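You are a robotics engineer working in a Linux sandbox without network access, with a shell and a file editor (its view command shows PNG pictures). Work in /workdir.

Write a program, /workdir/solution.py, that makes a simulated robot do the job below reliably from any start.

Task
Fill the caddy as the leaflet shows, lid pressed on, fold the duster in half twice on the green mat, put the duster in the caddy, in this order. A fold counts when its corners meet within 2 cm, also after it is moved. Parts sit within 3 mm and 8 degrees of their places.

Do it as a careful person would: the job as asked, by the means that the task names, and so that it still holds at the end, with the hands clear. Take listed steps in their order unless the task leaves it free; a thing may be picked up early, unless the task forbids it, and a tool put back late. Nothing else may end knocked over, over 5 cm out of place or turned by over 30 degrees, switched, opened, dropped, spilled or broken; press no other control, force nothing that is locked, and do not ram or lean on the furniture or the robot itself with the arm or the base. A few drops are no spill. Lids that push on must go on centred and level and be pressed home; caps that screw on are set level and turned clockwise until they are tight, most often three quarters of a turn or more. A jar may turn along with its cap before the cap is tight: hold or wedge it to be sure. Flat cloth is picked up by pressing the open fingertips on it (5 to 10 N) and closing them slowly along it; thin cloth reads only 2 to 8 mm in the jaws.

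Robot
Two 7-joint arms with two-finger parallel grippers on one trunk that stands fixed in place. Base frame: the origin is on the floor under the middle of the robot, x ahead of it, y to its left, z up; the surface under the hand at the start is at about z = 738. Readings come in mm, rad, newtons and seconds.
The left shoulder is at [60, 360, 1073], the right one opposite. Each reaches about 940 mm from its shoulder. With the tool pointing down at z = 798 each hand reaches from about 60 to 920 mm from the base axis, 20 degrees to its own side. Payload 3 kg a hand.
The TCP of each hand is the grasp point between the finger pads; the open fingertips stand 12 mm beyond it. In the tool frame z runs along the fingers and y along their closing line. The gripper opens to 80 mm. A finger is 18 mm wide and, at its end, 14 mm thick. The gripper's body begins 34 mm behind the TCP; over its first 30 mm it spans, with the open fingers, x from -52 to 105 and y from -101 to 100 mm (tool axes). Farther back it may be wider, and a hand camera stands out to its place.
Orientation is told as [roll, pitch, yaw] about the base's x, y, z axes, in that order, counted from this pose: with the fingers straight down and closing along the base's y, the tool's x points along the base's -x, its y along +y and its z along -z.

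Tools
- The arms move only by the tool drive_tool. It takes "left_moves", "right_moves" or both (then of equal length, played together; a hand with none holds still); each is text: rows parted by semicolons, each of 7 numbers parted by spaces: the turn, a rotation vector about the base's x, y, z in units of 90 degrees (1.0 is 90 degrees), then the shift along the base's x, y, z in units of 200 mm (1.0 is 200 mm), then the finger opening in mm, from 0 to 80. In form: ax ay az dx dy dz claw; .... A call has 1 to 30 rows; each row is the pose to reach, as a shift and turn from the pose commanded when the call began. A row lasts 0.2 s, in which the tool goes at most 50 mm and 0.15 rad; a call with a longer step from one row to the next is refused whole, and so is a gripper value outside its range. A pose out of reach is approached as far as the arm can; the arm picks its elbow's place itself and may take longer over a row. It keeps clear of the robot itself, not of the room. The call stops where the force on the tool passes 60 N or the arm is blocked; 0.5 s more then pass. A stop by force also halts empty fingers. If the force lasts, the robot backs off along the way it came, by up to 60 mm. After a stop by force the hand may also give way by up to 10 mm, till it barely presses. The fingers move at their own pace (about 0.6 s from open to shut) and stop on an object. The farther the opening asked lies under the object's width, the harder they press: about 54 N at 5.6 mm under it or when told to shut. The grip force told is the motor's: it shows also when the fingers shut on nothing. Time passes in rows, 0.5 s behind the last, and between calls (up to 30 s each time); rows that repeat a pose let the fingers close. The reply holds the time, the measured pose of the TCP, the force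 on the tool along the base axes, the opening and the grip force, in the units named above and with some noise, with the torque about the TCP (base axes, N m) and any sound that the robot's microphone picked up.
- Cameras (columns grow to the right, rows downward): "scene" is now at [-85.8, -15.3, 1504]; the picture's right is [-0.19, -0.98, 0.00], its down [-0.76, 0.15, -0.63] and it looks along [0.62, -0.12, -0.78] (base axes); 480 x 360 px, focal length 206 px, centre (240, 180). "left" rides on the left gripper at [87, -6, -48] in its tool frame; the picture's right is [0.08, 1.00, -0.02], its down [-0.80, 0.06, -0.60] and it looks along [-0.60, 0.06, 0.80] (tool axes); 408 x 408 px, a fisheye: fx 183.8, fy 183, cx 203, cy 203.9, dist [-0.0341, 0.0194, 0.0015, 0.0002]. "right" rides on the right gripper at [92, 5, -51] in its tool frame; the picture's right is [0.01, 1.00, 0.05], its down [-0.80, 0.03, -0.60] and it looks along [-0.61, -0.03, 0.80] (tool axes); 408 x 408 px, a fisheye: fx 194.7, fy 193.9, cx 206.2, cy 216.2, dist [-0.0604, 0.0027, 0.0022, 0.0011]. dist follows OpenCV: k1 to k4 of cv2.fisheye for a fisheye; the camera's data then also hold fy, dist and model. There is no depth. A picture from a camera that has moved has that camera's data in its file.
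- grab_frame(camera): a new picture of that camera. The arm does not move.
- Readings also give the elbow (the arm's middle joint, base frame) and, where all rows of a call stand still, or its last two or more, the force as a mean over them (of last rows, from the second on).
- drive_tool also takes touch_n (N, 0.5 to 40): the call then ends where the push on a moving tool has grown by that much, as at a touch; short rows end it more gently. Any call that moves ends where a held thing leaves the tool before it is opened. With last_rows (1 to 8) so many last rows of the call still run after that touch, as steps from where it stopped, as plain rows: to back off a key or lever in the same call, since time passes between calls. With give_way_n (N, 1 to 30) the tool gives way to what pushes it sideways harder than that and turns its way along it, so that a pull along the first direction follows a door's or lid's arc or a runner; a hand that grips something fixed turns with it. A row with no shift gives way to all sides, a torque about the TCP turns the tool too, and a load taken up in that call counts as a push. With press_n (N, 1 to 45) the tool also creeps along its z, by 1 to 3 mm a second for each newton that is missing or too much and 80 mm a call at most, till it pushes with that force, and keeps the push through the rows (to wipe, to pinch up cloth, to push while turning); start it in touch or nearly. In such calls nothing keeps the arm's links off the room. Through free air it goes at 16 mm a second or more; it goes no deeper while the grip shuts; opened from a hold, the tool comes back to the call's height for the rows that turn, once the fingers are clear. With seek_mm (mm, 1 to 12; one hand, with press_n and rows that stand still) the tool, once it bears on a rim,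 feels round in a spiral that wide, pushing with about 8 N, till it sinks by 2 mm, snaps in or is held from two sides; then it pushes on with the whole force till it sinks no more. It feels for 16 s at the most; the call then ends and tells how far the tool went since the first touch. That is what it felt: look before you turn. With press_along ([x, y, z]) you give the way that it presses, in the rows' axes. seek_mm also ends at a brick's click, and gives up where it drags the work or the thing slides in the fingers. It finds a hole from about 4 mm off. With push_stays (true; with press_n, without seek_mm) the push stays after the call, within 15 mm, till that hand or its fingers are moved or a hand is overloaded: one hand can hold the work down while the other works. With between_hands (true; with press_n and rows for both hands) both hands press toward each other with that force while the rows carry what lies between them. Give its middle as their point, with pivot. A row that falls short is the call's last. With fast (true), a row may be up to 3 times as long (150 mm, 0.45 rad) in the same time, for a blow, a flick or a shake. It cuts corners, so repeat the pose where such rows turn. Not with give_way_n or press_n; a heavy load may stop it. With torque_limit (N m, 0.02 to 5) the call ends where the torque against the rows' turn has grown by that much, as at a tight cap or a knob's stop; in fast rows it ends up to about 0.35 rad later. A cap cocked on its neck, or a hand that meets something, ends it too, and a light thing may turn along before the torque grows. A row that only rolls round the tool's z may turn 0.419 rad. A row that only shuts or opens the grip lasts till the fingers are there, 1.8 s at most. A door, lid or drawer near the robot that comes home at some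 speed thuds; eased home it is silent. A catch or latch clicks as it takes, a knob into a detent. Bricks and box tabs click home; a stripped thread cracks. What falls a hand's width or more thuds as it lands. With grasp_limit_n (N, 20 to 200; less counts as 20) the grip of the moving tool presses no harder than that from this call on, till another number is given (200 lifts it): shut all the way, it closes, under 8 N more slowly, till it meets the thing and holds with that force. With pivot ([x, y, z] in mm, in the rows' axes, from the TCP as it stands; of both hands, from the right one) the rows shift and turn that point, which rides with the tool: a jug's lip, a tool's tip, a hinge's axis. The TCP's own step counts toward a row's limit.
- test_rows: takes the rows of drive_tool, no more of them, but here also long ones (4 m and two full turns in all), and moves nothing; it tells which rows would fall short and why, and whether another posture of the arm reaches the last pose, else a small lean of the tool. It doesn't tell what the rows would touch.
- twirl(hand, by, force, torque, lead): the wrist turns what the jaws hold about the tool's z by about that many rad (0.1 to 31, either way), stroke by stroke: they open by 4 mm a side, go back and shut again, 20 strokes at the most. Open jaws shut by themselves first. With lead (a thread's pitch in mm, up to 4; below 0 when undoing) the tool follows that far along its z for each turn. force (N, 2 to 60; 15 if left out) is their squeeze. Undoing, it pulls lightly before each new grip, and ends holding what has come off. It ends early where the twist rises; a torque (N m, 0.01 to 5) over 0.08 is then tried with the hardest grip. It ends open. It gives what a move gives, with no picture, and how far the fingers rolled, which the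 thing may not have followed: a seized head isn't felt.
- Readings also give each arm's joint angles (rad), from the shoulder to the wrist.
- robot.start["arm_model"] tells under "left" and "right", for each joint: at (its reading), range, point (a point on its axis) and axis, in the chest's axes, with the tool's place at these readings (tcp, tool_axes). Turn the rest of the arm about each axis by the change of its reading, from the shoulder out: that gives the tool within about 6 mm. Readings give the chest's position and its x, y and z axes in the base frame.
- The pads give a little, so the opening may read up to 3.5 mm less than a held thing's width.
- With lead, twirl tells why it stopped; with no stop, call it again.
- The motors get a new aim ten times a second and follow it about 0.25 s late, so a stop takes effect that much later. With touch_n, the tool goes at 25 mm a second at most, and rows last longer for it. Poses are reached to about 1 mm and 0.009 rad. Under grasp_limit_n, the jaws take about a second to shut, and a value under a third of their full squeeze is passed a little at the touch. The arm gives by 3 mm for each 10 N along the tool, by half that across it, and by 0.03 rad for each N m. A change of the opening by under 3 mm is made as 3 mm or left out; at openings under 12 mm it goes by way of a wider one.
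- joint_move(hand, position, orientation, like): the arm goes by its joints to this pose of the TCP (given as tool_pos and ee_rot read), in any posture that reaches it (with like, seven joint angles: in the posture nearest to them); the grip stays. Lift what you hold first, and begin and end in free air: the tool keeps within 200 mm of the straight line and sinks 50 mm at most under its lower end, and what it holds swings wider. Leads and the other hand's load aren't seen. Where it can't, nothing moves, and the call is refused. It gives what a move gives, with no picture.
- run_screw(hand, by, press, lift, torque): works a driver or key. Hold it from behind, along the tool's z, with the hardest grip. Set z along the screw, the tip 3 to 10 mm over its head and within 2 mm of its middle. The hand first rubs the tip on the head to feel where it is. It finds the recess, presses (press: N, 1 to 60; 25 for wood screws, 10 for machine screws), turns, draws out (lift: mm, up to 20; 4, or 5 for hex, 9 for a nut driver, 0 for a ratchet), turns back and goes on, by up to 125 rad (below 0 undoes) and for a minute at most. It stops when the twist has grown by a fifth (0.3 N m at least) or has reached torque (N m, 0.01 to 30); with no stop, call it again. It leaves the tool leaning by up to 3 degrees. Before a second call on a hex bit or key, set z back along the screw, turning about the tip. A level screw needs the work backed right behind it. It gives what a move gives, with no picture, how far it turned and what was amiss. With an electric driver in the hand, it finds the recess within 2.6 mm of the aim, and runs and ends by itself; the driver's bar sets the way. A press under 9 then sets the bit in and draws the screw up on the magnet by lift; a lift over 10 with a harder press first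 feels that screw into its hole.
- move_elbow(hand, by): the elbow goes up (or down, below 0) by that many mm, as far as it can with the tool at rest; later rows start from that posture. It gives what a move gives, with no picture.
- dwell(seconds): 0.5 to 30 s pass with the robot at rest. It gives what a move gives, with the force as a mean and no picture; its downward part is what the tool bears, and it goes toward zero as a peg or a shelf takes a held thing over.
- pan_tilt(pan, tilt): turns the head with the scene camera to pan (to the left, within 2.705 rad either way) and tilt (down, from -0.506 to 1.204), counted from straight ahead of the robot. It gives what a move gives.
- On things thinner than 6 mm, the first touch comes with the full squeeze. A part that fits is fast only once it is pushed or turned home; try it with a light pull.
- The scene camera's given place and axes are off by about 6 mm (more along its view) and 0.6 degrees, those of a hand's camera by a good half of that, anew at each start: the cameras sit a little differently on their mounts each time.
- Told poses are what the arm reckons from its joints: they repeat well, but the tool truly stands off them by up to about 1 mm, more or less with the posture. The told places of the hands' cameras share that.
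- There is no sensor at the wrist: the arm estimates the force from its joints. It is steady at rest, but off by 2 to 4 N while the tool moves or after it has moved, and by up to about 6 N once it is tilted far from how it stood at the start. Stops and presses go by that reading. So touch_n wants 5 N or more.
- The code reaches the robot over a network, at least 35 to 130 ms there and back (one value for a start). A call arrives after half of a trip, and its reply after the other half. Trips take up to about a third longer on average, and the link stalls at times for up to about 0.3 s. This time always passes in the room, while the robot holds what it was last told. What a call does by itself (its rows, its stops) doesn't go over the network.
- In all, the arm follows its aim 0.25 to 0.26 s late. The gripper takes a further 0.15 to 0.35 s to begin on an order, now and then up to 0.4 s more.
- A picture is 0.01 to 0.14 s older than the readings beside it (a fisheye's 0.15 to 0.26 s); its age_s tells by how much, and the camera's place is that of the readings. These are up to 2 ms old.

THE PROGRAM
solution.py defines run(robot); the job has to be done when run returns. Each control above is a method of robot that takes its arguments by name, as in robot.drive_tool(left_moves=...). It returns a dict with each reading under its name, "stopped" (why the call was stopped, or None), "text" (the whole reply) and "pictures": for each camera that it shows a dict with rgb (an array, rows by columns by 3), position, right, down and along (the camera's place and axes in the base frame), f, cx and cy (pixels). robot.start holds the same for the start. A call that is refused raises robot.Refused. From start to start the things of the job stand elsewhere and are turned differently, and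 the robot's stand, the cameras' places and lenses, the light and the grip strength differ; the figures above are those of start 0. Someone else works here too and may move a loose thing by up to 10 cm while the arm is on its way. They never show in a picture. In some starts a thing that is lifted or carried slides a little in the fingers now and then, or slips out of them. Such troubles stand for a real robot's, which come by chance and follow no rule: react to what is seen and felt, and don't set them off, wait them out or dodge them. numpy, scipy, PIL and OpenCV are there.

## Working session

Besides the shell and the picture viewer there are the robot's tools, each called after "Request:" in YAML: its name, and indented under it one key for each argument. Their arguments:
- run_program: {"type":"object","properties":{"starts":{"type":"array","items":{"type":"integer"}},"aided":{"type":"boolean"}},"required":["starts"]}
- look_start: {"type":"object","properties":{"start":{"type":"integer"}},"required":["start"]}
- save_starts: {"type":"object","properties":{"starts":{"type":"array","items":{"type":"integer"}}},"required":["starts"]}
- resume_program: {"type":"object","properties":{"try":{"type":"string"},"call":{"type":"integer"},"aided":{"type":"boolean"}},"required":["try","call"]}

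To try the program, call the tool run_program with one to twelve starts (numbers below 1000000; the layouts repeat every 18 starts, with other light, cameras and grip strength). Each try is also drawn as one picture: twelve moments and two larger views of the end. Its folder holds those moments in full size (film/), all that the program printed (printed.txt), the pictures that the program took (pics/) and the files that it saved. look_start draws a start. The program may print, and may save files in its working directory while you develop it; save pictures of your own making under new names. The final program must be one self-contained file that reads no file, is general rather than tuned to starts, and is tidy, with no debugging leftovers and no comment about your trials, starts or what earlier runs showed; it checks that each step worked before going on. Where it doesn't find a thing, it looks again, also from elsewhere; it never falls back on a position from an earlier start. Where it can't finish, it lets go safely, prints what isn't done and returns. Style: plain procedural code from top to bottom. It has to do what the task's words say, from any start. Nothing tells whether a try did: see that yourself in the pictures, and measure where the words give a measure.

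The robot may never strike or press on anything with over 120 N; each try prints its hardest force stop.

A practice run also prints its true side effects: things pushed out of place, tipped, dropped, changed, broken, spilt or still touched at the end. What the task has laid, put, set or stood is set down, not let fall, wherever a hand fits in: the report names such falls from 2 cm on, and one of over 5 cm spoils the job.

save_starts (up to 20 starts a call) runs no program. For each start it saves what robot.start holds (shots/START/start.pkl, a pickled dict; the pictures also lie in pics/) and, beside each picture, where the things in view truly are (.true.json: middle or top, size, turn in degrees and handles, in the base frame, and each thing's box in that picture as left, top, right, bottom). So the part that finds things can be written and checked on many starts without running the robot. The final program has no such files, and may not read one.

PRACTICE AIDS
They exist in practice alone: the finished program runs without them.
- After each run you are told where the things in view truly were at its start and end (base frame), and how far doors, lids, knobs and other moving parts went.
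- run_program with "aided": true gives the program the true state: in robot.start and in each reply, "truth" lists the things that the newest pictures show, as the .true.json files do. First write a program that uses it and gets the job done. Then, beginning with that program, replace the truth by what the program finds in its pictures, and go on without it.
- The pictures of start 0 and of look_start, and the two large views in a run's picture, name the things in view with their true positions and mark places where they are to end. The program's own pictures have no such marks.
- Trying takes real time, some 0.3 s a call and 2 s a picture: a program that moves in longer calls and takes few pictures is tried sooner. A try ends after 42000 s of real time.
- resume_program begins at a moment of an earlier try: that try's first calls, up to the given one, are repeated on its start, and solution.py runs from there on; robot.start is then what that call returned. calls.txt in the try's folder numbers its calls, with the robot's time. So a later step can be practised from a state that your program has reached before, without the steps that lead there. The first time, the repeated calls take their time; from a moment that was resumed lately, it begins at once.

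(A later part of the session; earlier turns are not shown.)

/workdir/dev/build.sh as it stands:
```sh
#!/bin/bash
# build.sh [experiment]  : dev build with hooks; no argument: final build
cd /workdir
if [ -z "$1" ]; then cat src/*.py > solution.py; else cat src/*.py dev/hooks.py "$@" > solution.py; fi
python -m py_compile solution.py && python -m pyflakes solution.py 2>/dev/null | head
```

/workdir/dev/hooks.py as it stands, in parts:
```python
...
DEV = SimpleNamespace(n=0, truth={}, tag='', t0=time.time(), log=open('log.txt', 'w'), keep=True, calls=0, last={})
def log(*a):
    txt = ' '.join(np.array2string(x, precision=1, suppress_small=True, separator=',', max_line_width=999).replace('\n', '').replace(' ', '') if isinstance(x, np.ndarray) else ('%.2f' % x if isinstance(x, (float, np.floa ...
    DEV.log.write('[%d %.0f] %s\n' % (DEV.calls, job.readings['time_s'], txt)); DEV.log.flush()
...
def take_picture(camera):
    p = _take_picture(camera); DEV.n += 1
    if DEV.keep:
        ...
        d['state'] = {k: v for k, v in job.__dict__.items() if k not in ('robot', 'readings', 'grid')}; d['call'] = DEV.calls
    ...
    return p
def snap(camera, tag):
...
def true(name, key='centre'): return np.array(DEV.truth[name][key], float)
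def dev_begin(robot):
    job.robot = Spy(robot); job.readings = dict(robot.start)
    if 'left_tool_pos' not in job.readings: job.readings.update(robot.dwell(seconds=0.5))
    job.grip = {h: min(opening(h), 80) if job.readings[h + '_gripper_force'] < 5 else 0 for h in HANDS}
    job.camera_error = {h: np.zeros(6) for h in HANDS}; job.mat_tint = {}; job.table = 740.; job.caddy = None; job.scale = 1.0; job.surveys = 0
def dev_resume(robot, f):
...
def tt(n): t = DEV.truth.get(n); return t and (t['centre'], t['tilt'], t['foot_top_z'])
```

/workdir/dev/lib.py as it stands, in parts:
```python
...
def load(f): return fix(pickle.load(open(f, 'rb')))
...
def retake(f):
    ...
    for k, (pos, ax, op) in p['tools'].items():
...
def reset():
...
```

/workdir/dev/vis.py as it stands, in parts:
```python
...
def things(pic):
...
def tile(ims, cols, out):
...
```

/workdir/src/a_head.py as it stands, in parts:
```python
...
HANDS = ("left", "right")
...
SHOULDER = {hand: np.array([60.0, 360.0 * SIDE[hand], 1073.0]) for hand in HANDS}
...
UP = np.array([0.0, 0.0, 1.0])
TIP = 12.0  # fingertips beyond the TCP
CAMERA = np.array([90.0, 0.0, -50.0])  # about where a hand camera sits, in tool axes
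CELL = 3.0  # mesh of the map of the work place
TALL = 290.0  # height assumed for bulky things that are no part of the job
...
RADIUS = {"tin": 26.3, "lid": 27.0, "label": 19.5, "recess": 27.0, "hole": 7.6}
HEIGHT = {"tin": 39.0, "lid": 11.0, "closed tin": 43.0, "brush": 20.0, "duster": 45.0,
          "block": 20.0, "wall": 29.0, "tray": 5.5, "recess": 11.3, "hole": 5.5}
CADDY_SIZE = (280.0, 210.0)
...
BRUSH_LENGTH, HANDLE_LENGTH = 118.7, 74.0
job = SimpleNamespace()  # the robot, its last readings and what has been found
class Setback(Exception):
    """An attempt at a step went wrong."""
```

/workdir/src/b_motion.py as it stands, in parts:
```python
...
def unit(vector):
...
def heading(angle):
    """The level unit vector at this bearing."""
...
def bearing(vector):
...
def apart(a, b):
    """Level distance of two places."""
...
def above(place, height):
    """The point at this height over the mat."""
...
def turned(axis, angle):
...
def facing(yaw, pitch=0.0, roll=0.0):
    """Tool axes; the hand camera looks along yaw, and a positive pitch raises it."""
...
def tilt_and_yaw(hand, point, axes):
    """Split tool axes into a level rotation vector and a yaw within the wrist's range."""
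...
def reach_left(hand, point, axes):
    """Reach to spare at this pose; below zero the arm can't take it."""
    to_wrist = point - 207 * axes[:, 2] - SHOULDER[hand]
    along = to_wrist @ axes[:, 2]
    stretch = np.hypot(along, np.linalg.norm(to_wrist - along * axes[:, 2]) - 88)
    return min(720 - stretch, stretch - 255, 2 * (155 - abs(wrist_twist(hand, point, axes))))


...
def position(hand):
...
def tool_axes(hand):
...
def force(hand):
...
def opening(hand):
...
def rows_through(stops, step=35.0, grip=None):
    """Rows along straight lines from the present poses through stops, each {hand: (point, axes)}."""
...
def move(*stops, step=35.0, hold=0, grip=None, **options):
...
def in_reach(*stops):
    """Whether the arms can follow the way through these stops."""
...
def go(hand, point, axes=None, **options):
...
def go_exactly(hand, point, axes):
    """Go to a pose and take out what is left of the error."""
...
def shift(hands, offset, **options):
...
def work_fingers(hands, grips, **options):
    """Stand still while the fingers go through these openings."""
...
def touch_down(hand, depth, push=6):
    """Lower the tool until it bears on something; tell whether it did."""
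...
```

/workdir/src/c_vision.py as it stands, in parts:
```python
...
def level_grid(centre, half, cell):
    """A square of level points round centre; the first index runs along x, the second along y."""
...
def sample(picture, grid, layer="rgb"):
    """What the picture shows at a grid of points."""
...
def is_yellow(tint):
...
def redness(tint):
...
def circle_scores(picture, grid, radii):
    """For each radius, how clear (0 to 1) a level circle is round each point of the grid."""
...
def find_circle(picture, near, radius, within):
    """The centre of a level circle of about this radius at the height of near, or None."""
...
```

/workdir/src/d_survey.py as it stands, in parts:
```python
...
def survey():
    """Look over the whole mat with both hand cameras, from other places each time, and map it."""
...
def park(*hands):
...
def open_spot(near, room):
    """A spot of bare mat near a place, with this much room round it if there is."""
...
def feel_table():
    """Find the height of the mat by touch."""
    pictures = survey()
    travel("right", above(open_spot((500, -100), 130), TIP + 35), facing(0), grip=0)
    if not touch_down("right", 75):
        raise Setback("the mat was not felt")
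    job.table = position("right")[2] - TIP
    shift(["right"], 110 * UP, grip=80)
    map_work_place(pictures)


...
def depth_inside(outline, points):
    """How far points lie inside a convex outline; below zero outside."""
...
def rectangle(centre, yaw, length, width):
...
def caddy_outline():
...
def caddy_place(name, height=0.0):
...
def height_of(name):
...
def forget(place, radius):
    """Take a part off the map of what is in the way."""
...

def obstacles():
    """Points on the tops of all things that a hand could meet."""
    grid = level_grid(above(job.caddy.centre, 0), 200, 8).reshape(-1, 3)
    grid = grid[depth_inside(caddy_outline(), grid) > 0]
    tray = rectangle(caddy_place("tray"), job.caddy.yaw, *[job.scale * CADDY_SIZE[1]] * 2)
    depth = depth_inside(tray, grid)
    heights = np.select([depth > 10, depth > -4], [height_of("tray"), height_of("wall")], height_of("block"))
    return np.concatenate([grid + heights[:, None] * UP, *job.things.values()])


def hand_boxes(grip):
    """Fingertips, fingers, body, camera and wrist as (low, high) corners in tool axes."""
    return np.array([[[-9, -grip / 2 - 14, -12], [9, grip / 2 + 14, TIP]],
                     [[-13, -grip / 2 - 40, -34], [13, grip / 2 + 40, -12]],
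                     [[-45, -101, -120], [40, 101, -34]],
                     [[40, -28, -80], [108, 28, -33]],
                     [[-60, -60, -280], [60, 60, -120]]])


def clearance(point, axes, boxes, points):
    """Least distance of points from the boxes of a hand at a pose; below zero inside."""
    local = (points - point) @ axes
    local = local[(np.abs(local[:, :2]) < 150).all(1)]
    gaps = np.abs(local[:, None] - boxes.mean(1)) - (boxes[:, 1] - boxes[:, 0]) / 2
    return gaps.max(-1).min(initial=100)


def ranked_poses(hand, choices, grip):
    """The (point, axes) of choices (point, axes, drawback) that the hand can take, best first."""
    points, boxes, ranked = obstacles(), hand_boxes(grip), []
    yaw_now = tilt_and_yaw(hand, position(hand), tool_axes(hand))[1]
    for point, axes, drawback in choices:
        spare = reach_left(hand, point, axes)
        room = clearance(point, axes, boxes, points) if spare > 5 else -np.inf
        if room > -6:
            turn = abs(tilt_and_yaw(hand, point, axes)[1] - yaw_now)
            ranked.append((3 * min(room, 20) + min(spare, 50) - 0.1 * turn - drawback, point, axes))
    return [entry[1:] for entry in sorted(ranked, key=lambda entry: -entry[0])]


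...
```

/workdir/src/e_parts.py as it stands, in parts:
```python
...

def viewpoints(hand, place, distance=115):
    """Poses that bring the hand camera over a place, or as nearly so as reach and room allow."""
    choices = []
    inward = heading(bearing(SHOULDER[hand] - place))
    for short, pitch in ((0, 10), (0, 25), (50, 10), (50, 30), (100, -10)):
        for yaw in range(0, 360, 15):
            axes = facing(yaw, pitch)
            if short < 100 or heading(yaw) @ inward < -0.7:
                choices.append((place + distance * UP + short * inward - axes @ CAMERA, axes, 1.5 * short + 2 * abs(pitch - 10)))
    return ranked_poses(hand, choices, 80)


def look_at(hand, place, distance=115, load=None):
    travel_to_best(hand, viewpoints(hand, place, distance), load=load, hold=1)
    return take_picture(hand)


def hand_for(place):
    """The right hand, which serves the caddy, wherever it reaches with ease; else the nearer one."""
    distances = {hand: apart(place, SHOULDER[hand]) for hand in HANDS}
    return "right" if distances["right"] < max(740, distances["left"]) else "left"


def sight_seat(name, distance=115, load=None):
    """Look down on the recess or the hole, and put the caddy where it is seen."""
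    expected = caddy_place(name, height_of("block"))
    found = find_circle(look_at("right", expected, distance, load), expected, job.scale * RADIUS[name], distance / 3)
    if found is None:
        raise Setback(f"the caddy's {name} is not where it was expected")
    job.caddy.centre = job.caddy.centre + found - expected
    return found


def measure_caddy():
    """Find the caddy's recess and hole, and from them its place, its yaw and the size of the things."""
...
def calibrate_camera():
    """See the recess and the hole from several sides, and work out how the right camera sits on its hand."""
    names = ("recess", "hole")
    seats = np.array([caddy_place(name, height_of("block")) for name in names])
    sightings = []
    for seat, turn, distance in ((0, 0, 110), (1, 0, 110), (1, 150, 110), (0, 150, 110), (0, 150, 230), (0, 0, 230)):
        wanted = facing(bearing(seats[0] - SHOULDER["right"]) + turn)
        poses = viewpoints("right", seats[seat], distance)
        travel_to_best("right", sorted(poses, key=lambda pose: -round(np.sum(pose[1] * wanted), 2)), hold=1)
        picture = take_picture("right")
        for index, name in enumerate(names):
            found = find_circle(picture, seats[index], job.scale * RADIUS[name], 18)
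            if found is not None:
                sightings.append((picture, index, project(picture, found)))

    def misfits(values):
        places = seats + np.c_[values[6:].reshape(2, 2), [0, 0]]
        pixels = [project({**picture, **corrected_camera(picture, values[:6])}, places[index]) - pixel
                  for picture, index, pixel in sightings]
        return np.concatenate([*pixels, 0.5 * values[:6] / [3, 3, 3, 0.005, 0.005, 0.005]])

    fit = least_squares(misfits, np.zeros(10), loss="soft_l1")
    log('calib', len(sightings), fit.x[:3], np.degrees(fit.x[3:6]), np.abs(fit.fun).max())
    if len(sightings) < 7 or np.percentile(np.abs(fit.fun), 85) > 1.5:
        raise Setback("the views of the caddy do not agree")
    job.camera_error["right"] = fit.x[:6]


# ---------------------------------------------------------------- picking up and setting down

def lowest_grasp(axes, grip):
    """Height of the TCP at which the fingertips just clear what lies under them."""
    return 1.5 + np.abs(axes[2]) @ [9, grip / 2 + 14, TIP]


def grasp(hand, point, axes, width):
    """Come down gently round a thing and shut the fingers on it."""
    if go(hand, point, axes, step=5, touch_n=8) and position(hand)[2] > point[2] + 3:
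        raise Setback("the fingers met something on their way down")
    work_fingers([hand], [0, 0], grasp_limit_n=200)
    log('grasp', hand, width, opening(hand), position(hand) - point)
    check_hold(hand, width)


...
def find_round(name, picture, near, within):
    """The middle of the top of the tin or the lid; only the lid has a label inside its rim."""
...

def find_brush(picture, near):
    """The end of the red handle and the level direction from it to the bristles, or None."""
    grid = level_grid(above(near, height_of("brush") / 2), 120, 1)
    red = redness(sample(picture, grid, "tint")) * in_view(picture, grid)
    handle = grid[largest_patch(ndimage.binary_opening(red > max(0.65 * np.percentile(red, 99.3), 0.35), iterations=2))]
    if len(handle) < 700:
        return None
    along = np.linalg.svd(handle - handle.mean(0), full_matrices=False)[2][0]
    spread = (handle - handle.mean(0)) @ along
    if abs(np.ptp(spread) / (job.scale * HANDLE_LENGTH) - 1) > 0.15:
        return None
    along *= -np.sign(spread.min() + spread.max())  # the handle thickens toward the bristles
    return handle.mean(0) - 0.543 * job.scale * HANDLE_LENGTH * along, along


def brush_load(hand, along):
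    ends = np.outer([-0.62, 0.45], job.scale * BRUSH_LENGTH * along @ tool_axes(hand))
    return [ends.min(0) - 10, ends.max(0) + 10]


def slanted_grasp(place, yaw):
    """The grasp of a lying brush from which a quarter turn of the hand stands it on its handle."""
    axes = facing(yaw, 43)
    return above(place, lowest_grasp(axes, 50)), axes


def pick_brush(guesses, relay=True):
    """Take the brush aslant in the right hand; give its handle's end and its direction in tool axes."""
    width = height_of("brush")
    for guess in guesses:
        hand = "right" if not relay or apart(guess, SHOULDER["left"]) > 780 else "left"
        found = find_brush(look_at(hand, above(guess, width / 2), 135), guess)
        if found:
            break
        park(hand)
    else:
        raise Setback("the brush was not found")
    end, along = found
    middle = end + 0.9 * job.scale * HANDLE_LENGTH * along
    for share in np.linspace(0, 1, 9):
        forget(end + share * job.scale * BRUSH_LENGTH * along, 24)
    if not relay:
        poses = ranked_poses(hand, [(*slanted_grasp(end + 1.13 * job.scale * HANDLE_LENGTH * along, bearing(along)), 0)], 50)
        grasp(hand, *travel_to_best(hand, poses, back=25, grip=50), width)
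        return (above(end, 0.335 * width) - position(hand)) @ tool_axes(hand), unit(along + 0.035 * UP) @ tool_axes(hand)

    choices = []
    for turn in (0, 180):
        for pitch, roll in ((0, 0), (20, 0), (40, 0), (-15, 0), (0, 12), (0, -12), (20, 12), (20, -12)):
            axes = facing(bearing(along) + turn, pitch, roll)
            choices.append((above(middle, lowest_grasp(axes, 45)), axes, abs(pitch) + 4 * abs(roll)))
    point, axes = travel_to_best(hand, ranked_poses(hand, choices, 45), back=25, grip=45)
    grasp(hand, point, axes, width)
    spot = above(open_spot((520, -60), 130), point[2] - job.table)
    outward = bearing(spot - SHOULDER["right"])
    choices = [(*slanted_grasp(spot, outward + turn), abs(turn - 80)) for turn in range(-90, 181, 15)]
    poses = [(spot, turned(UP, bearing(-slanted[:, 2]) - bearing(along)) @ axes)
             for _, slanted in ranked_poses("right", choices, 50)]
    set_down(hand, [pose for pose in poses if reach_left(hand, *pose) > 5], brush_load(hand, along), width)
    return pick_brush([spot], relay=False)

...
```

View /workdir/tmp/a.png

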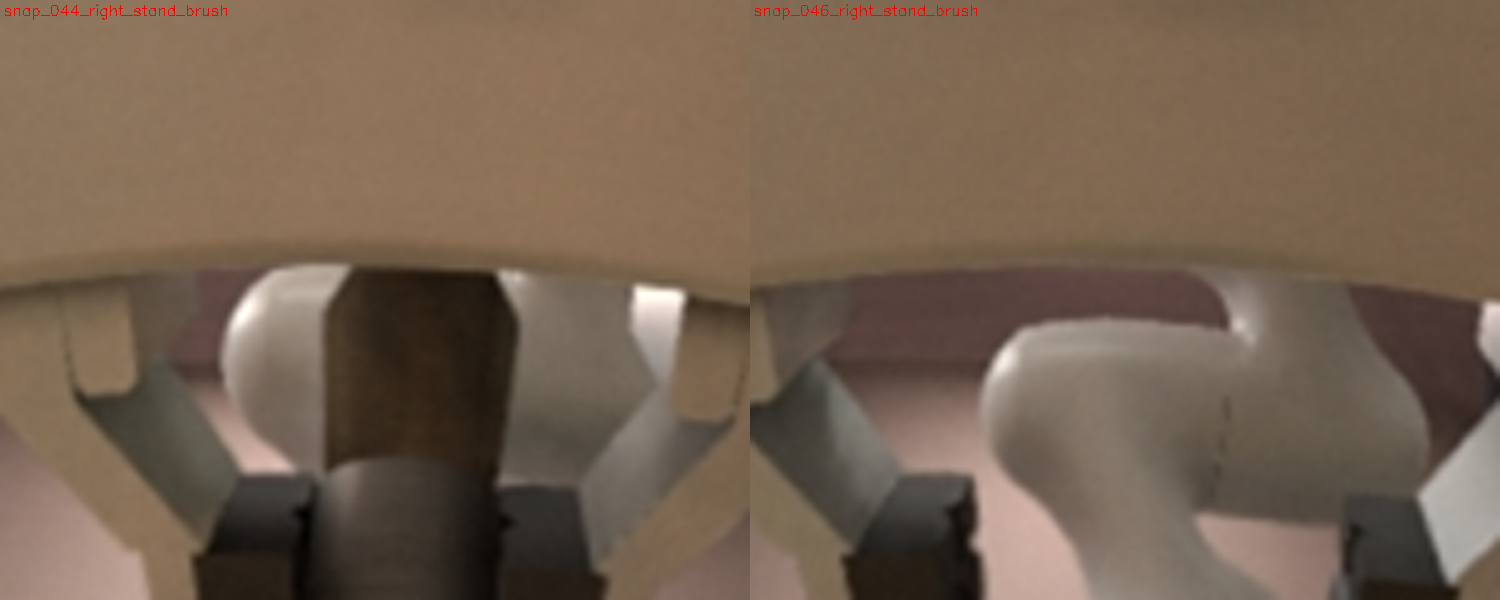

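```bash
cd /workdir && cat > tmp/t6.py <<'EOF'
exec(open('/workdir/dev/lib.py').read())
ims=[]
for f in sorted(glob.glob('runs/03[567]_start*/*pick_round*'))+sorted(glob.glob('runs/03[567]_start*/*_tin.pkl')):
    reset(); q=load(f); T=vis.things(q); p=retake(f)
    for nm,n in (('tin','wax tin'),('lid','tin lid')):
        if n not in T: continue
        top=np.array([*T[n]['centre'][:2],T[n]['foot_top_z'][1]])
        if apart(top,p['place'])>70: continue
        g=level_grid(top,50,0.5); rr=np.arange(12,34,0.5)*job.scale; sc=circle_scores(p,g,rr)[:,80:121,80:121].max((1,2))
        t=sample(p,level_grid(top,12,1),'tint'); ring=sample(p,(top+23*job.scale*np.array([heading(a) for a in range(0,360,10)]))[None],'tint')
        ok=find_round(nm,p,top,40) is not None
        if not ok or np.random.rand()<0.15: print(f[5:27],nm,ok,sc[:18].max().round(2),sc[22:].max().round(2),np.median(t,(0,1)),np.median(ring,(0,1)),is_yellow(t).mean().round(2))
        if not ok: ims.append(sample(p,g)[...,::-1].astype(np.uint8))
vis.tile(ims,8,'tmp/a.png')
EOF
python tmp/t6.py
```

```text
035_start0/snap_016_ri tin True 0.37 0.96 [ 0.51 -0.56] [ 0.51 -0.55] 1.0
036_start5/snap_016_ri tin True 0.4 0.97 [ 0.3  -0.49] [ 0.32 -0.52] 1.0
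037_start1/snap_041_ri lid True 0.93 0.94 [ 0.53 -0.66] [0.31 0.07] 1.0
037_start6/snap_047_le lid True 0.89 0.89 [ 0.36 -0.41] [0.22 0.1 ] 0.98
037_start6/snap_061_ri lid True 0.93 0.94 [ 0.45 -0.62] [0.26 0.1 ] 1.0
035_start0/snap_022_ri tin False 0.88 0.8 [ 0.52 -0.31] [0.31 0.11] 0.83
037_start1/snap_042_ri tin True 0.37 0.86 [ 0.52 -0.48] [ 0.5  -0.35] 1.0
037_start1/snap_043_ri tin False 0.92 0.72 [ 0.5  -0.59] [0.31 0.07] 1.0
037_start16/snap_034_r tin False 0.91 0.77 [ 0.52 -0.57] [0.31 0.02] 1.0
037_start3/snap_041_ri tin True 0.39 0.86 [ 0.31 -0.32] [ 0.31 -0.32] 1.0
037_start3/snap_042_ri tin False 0.85 0.78 [ 0.44 -0.27] [0.22 0.04] 0.87
037_start6/snap_040_ri tin True 0.37 0.9 [ 0.41 -0.56] [ 0.4  -0.44] 1.0
037_start6/snap_063_ri tin False 0.92 0.8 [ 0.4 -0.5] [0.24 0.11] 0.97
```

View /workdir/tmp/a.png

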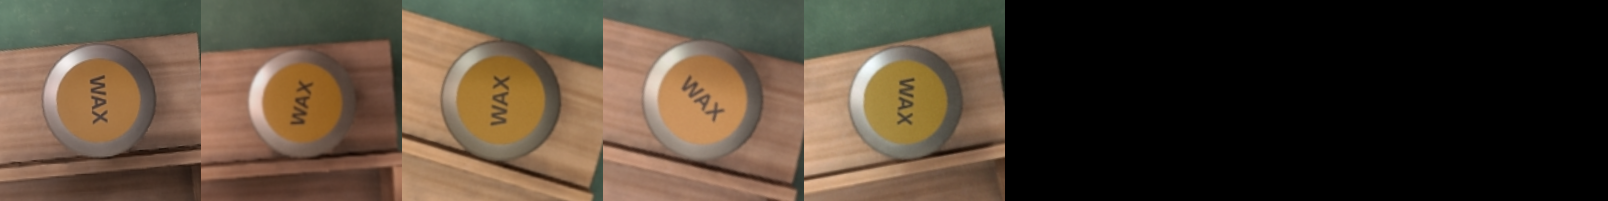

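```bash
cd /workdir && python - <<'EOF'
s=open('src/a_head.py').read()
s=s.replace('"hole": 5.5','"hole": 2.0')
open('src/a_head.py','w').write(s)
s=open('src/b_motion.py').read()
s=s.replace('stretch - 255,','(stretch - 140) / 3,')
open('src/b_motion.py','w').write(s)
s=open('src/d_survey.py').read()
a=s.index('def obstacles'); b=s.index('def hand_boxes')
s=s[:a]+'''def ground(points):
    """Height of the caddy's surface at these places; zero on the mat."""
    tray = depth_inside(rectangle(caddy_place("tray"), job.caddy.yaw, *[job.scale * CADDY_SIZE[1]] * 2), points)
    return np.select([tray > 9, tray > -3, depth_inside(caddy_outline(), points) > 0],
                     [height_of("tray"), height_of("wall"), height_of("block")], 0.0)


def obstacles():
    """Points on the tops of all things that a hand could meet."""
    grid = level_grid(above(job.caddy.centre, 0), 200, 8).reshape(-1, 3)
    return np.concatenate([(grid + ground(grid)[:, None] * UP)[ground(grid) > 0], *job.things.values(), *job.stowed])


def stow(seat, radius, top):
    """Note that a part stands in the caddy."""
    job.stowed += [level_grid(caddy_place(seat, height), radius, radius / 2).reshape(-1, 3)
                   for height in np.arange(top, 25, -20)]


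'''+s[b:]
a=s.index('def hand_boxes'); b=s.index('def clearance')
s=s[:a]+'''def hand_boxes(grip, load=None):
    """Fingertips, fingers, body, camera, wrist and load as (low, high) corners in tool axes."""
    return np.array([[[-9, -grip / 2 - 14, -12], [9, grip / 2 + 14, TIP]],
                     [[-13, -grip / 2 - 40, -34], [13, grip / 2 + 40, -12]],
                     [[-45, -101, -120], [40, 101, -34]],
                     [[40, -28, -80], [108, 28, -33]],
                     [[-60, -60, -280], [60, 60, -120]]] + ([load.box] if load else []))


'''+s[b:]
a=s.index('def ranked_poses')
s=s[:a]+'''def ranked_poses(hand, choices, grip, load=None):
    """The (point, axes) of choices (point, axes, drawback) that the hand can take, best first."""
    points, boxes, ranked = obstacles(), hand_boxes(grip, load), []
    yaw_now = tilt_and_yaw(hand, position(hand), tool_axes(hand))[1]
    for point, axes, drawback in choices:
        spare = reach_left(hand, point, axes)
        room = clearance(point, axes, boxes, points) if spare > 5 else -np.inf
        if room > -6:
            turn = abs(tilt_and_yaw(hand, point, axes)[1] - yaw_now)
            ranked.append((3 * min(room, 20) + min(spare, 50) - 0.1 * turn - drawback, point, axes))
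    return [entry[1:] for entry in sorted(ranked, key=lambda entry: -entry[0])]


def route(hand, point, axes):
    """Stops that lead up, across and down to a pose; a load is carried as low as can be."""
    load = job.load.get(hand)
    points, boxes = obstacles(), hand_boxes(opening(hand), load)
    ends = [(position(hand), tool_axes(hand)), (point, axes)]
    for rise in (0, 15, 30, 50, 75, 110, 160, 220, 280):
        height = rise + (load.height + 10 if load else 100)
        stops = [{hand: (above(end, max(height, end[2] - job.table)), end_axes)} for end, end_axes in ends]
        across = rows_through(stops)[hand][len(rows_through(stops[:1])[hand]) - 1:]
        if min(clearance(*row[:2], boxes, points) for row in across) > 10:
            break
    return stops + [{hand: (point, axes)}]


def travel(hand, point, axes, **options):
    stopped = move(*route(hand, point, axes), step=25 if hand in job.load else 40, **options)
    if stopped or np.linalg.norm(position(hand) - point) > 10:
        raise Setback(stopped or f"the {hand} hand did not arrive")


def travel_to_best(hand, poses, back=0.0, **options):
    """Go to the first of the poses that the arm can get to, or that far above it; give the pose."""
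    for _ in range(10):
        if not poses:
            break
        point, axes = poses[0]
        if in_reach(*route(hand, point + back * UP, axes), {hand: (point, axes)}):
            travel(hand, point + back * UP, axes, **options)
            return point, axes
        poses = sorted(poses[1:], key=lambda pose: np.sum(pose[1] * axes) > 2.85)  # unlike poses first
    raise Setback(f"a place is out of the {hand} hand's reach")


'''
open('src/d_survey.py','w').write(s)

s=open('src/e_parts.py').read()
s=s.replace('return ranked_poses(hand, choices, 80)\n','return ranked_poses(hand, choices, 80, job.load.get(hand))\n')
s=s.replace('distance=115, load=None','distance=115').replace('distance), load=load, hold=1)','distance), hold=1)').replace('expected, distance, load)','expected, distance)')
a=s.index('def grasp(')
s=s[:a]+'''def grasp(hand, point, axes, width, extent):
    """Come down gently round a part, whose outer points are extent, and shut the fingers on it."""
    if go(hand, point, axes, step=5, touch_n=8) and position(hand)[2] > point[2] + 3:
        raise Setback("the fingers met something on their way down")
    work_fingers([hand], [0, 0], grasp_limit_n=200)
    local = (extent - point) @ axes
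    job.load[hand] = SimpleNamespace(width=width, axes=axes, box=[local.min(0), local.max(0)],
                                     height=position(hand)[2] - job.table - ground(point))
    check_hold(hand)


def holds(hand):
    return hand in job.load and abs(opening(hand) - job.load[hand].width) < 7


def check_hold(hand):
    if not holds(hand):
        raise Setback("the fingers do not hold the part")


def let_go(hand, wider=20):
    job.load.pop(hand, None)
    work_fingers([hand], [min(opening(hand) + wider, 80)] * 2)


def set_down(hand, spot, turns=range(0, 360, 20)):
    """Lay what the hand holds on the mat, turned by one of these angles (the first are liked best) since it lay."""
    load = job.load[hand]
    choices = [(above(spot, load.height), turned(UP, turn) @ load.axes, 3 * rank) for rank, turn in enumerate(turns)]
    travel_to_best(hand, ranked_poses(hand, choices, 80), back=8)
    check_hold(hand)
    touch_down(hand, 10)
    let_go(hand)
    shift([hand], 110 * UP)


def fit_in(choices, depth, push):
    """Bring the held part over its seat, which it enters by that depth, and push it in; give what is left to go."""
    point, axes = travel_to_best("right", ranked_poses("right", choices, opening("right") + 15), back=depth + 20)
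    check_hold("right")
    go_exactly("right", point + (depth + 12) * UP, axes)
    touch_down("right", depth + 20)
    log('touched', position("right") - point, force("right"))
    if position("right")[2] > point[2] + depth / 2:
        work_fingers(["right"], [0] * 3, press_n=push, press_along=[0, 0, -1], seek_mm=5)
        log('sought', position("right") - point)
    work_fingers(["right"], [0] * 6, press_n=push, press_along=[0, 0, -1])
    log('pressed', position("right") - point, force("right"), opening("right"))
    return position("right")[2] - point[2]


# ---------------------------------------------------------------- the tin and its lid

def find_round(name, picture, near, within):
    """The middle of the top of the tin or the lid, or None; only the lid has a label inside its rim."""
    found = find_circle(picture, near, job.scale * RADIUS[name], within)
    if found is None or is_yellow(sample(picture, level_grid(found, 12, 1), "tint")).mean() < 0.5:
        return None
    if name == "lid":
        return find_circle(picture, found, job.scale * RADIUS["label"], 5)
    return found if find_circle(picture, found, 0.85 * job.scale * RADIUS["label"], 5) is None else None


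def pick_round(name, guesses):
    """Take the tin or the lid in the upright right hand, bringing it nearer first if need be.

    Gives the middle of its underside in tool axes."""
    for guess in guesses:
        hand, top = take_turn(guess), above(guess, ground(guess) + height_of(name))
        top = find_round(name, look_at(hand, top), top, 40)
        if top is not None:
            break
    else:
        raise Setback(f"the {name} was not found")
    forget(top, 45)
    upright = hand == "right" and apart(top, SHOULDER[hand]) < 780
    foot, radius, choices = top - height_of(name) * UP, job.scale * RADIUS[name], []
    for pitch in (0,) if upright else (0, 10, 20, 30, 40, -10, -20):
        for yaw in range(0, 360, 15):
            axes = facing(yaw, pitch)
            choices.append((foot + max(0.85 * height_of(name), lowest_grasp(axes, 80)) * UP, axes, 2 * abs(pitch)))
    point, axes = travel_to_best(hand, ranked_poses(hand, choices, 80), back=25, grip=80)
    grasp(hand, point, axes, 2 * radius, np.array([foot + radius * heading(angle) for angle in range(0, 360, 30)]))
    if upright:
        return (foot - position(hand)) @ tool_axes(hand) * [1, 0, 1]
    spot = open_spot(BETWEEN_HANDS, 110)
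    set_down(hand, spot)
    return pick_round(name, [spot])


def upright_choices(seat, foot):
    """Poses of the upright hand that bring a point, given in tool axes, to a seat."""
    return [(seat - facing(yaw) @ foot, facing(yaw), 0) for yaw in job.caddy.yaw + np.arange(0, 360, 15)]


def seat_tin():
    """Stand the tin in the caddy's recess."""
    survey()
    foot = pick_round("tin", job.guesses["tin"])
    floor = above(sight_seat("recess", 125), height_of("recess"))
    fit_in(upright_choices(floor, foot), height_of("block") - height_of("recess"), 12)
    let_go("right", 14)
    shift(["right"], 80 * UP, hold=1)
    top = floor + height_of("tin") * UP
    aslant = find_round("tin", take_picture("right"), top, 20)
    straight = find_round("tin", look_at("right", top), top, 20)
    log('tin seen', aslant is not None and aslant - top, straight is not None and straight - top)
    if aslant is None or straight is None or apart(straight, top) > 9 or apart(aslant, straight) > 3:
        raise Setback("the tin does not stand in its recess")
    stow("recess", job.scale * RADIUS["lid"], height_of("recess") + height_of("tin"))


def close_tin():
    """Set the lid on the tin and press it home."""
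    survey()
    foot = pick_round("lid", job.guesses["lid"])
    load = job.load["right"]
    top = caddy_place("recess", height_of("recess") + height_of("tin"))
    top = find_round("tin", look_at("right", top), top, 35)
    if top is None:
        raise Setback("the tin is not where it was put")
    top = above(top, height_of("recess") + height_of("closed tin"))
    overlap = height_of("tin") + height_of("lid") - height_of("closed tin")
    fit_in([(point, axes, 0) for point, axes, _ in upright_choices(top - height_of("lid") * UP, foot)], overlap, 20)
    let_go("right", 14)
    top = find_round("lid", look_at("right", top), top, 15)
    if top is None:
        raise Setback("the lid does not lie on the tin")
    travel_to_best("right", ranked_poses("right", upright_choices(top + 14 * UP, [0, 0, TIP]), 0), grip=0, hold=2)
    touch_down("right", 18)
    work_fingers(["right"], [0] * 10, press_n=45)
    proud = position("right")[2] - TIP - top[2]
    log('lid proud', proud, force("right"))
    shift(["right"], 30 * UP)
    work_fingers(["right"], [80, 80])
    if proud > 2.5:
        go("right", top + (proud - height_of("lid") + load.height) * UP, step=10)
        work_fingers(["right"], [0, 0])
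        job.load["right"] = load
        raise Setback("the lid did not go home")


# ---------------------------------------------------------------- the brush

'''+s[s.index('def find_brush'):s.index('def brush_load')]+'''def slanted_grasp(place, yaw):
    """The grasp of a lying brush from which a quarter turn of the hand stands it on its handle."""
    axes = facing(yaw, 43)
    return above(place, ground(place) + lowest_grasp(axes, 50)), axes


def pick_brush(guesses, turned_round=False):
    """Take the brush aslant in the right hand, laying it handy first if need be.

    Gives its handle's end and its direction in tool axes."""
    width, length = height_of("brush"), job.scale * BRUSH_LENGTH
    for guess in guesses:
        hand, near = take_turn(guess), above(guess, ground(guess) + width / 2)
        found = find_brush(look_at(hand, near, 135), near)
        if found:
            break
    else:
        raise Setback("the brush was not found")
    end, along = found
    for share in np.linspace(0, 1, 9):
        forget(end + share * length * along, 24)
    extent = np.concatenate([rectangle(end + length / 2 * along + side * width / 2 * UP, bearing(along), length, width)
                             for side in (-1, 1)])
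    slanted = slanted_grasp(end + 0.7 * length * along, bearing(along))
    if hand == "right" and ranked_poses(hand, [(*slanted, 0)], 62) and in_reach(*route(hand, *slanted)):
        travel(hand, slanted[0] + 25 * UP, slanted[1], grip=50)
        grasp(hand, *slanted, width, extent)
        return (end - width / 6 * UP - position(hand)) @ tool_axes(hand) * [1, 0, 1], unit(along + 0.035 * UP) @ slanted[1]
    if turned_round:
        raise Setback("the brush does not lie handy")

    middle, choices = end + 0.57 * length * along, []
    for turn in (0, 180):
        for pitch, roll in ((0, 0), (20, 0), (35, 0), (-15, 0), (0, 12), (0, -12), (20, 12), (20, -12)):
            axes = facing(bearing(along) + turn, pitch, roll)
            choices.append((above(middle, ground(middle) + lowest_grasp(axes, 45)), axes, abs(pitch) + 4 * abs(roll)))
    grasp(hand, *travel_to_best(hand, ranked_poses(hand, choices, 45), back=25, grip=45), width, extent)
    spot = open_spot(BETWEEN_HANDS, 130)
    yaws = bearing(spot - SHOULDER["right"]) + np.array([80, 60, 100, 120, 40, 140, 160, -60, -80])
    set_down(hand, spot, [yaw - bearing(along) for yaw in yaws if ranked_poses("right", [(*slanted_grasp(spot, yaw), 0)], 80)])
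    return pick_brush([spot], True)


def stand_brush():
    """Stand the brush on its handle in the caddy's hole."""
    survey()
    hole = sight_seat("hole")
    end, along = pick_brush(job.guesses["brush"])
    lying = tool_axes("right") @ along
    upright = turned(np.cross(lying, UP), np.degrees(np.arccos(lying[2]))) @ tool_axes("right")
    floor, depth = above(hole, height_of("hole")), height_of("block") - height_of("hole")
    choices = [(floor - turned(UP, turn) @ upright @ end, turned(UP, turn) @ upright, 0) for turn in range(0, 360, 10)]
    if shift(["right"], 95 * UP, step=10):
        raise Setback("the brush slipped")
    point, axes = travel_to_best("right", ranked_poses("right", choices, 40), back=depth + 20, hold=1)
    seen = find_circle(take_picture("right"), hole, job.scale * RADIUS["hole"], 15)
    log('brush', tt('wax brush'), hole, seen is not None and seen - hole, bearing(axes[:, 2]) - job.caddy.yaw, np.array(job.readings['right_joint angles']))
    if seen is None or apart(seen, hole) > 5:
        raise Setback("the caddy's hole is not where it was")
    if fit_in([(point, axes, 0)], depth, 12) > 0.65 * depth:
        raise Setback("the brush did not enter its hole")
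    let_go("right")
    go("right", position("right") - 60 * tool_axes("right")[:, 2], step=15, hold=1)
    handle = np.array([[hole + height * UP + side * axes[:, 1] for side in range(-12, 13)] for height in (15, 30, 45)])
    if (redness(sample(take_picture("right"), handle, "tint")) > 0.5).sum(1).min() < 6:
        raise Setback("the brush does not stand in its hole")
    shift(["right"], 100 * UP)
    stow("hole", 14, height_of("hole") + job.scale * BRUSH_LENGTH)


'''
s=s.replace('''def hand_for(place):
    """The right hand, which serves the caddy, wherever it reaches with ease; else the nearer one."""
    distances = {hand: apart(place, SHOULDER[hand]) for hand in HANDS}
    return "right" if distances["right"] < max(740, distances["left"]) else "left"
''','''def take_turn(place):
    """The right hand wherever it reaches with ease, else the nearer one; the other makes way."""
    right_reaches = apart(place, SHOULDER["right"]) < max(740, apart(place, SHOULDER["left"]))
    park("left" if right_reaches else "right")
    return "right" if right_reaches else "left"
''')
s=s.replace('level_grid(above(near, height_of("brush") / 2), 120, 1)','level_grid(near, 120, 1)')
s=s.replace('''    fit_in([(point, axes, 0) for point, axes, _ in upright_choices(top - height_of("lid") * UP, foot)], overlap, 20)''','''    fit_in(upright_choices(top - height_of("lid") * UP, foot), overlap, 20)''')
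s=s.replace('''    stow("recess", job.scale * RADIUS["lid"], height_of("recess") + height_of("tin"))''','''    stow("recess", job.scale * RADIUS["lid"], height_of("recess") + height_of("tin") - 3)''')
s=s.replace('''    job.camera_error["right"] = fit.x[:6]
''','''    job.camera_error["right"] = fit.x[:6]


def find_caddy():
    job.caddy = None
    feel_table()
    measure_caddy()
    calibrate_camera()
    measure_caddy()
''')
open('src/e_parts.py','w').write(s)
s=open('dev/hooks.py').read()
s=s.replace("job.surveys = 0","job.surveys = 0; job.load = {}; job.stowed = []")
open('dev/hooks.py','w').write(s)
EOF
cat > src/g_main.py <<'EOF'
# ---------------------------------------------------------------- the job

def empty_hands():
    """Put down on the mat whatever is still held, and lift the open hands clear."""
    for hand in HANDS:
        if holds(hand):
            try:
                go(hand, above(position(hand), max(position(hand)[2] - job.table + 30, 100)), step=15)
                spot = open_spot(BETWEEN_HANDS, 130)
                choices = [(above(spot, 110), turned(UP, turn) @ job.load[hand].axes, 0) for turn in range(0, 360, 20)]
                travel_to_best(hand, ranked_poses(hand, choices, 80))
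                set_down(hand, spot)
            except Setback:
                touch_down(hand, position(hand)[2] - job.table - TIP - 2)
        let_go(hand)
        go(hand, above(position(hand), max(position(hand)[2] - job.table, 200)))


def persist(step, attempts):
    """Try a step until it has worked."""
    for attempt in range(attempts):
        try:
            return step()
        except (Setback, job.robot.Refused) as setback:
            log('SETBACK', step.__name__, str(setback)[:90])
            empty_hands()
            if attempt == attempts - 1:
                raise
EOF
cat > dev/x_parts.py <<'EOF'
def run(robot):
    dev_begin(robot)
    try:
        persist(find_caddy, 3); log('caddy', job.caddy.centre - true('caddy'), job.caddy.yaw - 90 - DEV.truth['caddy']['yaw'], job.scale * 280 - true('caddy', 'size')[1])
        for step in (seat_tin, close_tin, stand_brush): persist(step, 7)
        survey()
    except Exception as e:
        log('CRASH', traceback.format_exc()[-300:])
    log('END', [tt(n) for n in ('wax tin', 'tin lid', 'wax brush')], job.table)
    snap('right', 'end')
EOF
dev/build.sh dev/x_parts.py
```

```text
(no output)
```

```bash
cd /workdir && sed -i 's/shift(\["right"\], 95 \* UP, step=10)/shift(["right"], 22 * UP, step=8)/' src/e_parts.py && sed -i 's/^CELL = 3.0/BETWEEN_HANDS = (520.0, -60.0)  # a place that both hands reach with ease\nCELL = 3.0/' src/a_head.py && sed -i 's/open_spot((500, -100), 130)/open_spot(BETWEEN_HANDS, 130)/' src/d_survey.py && dev/build.sh dev/x_parts.py
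```

```text
(no output)
```

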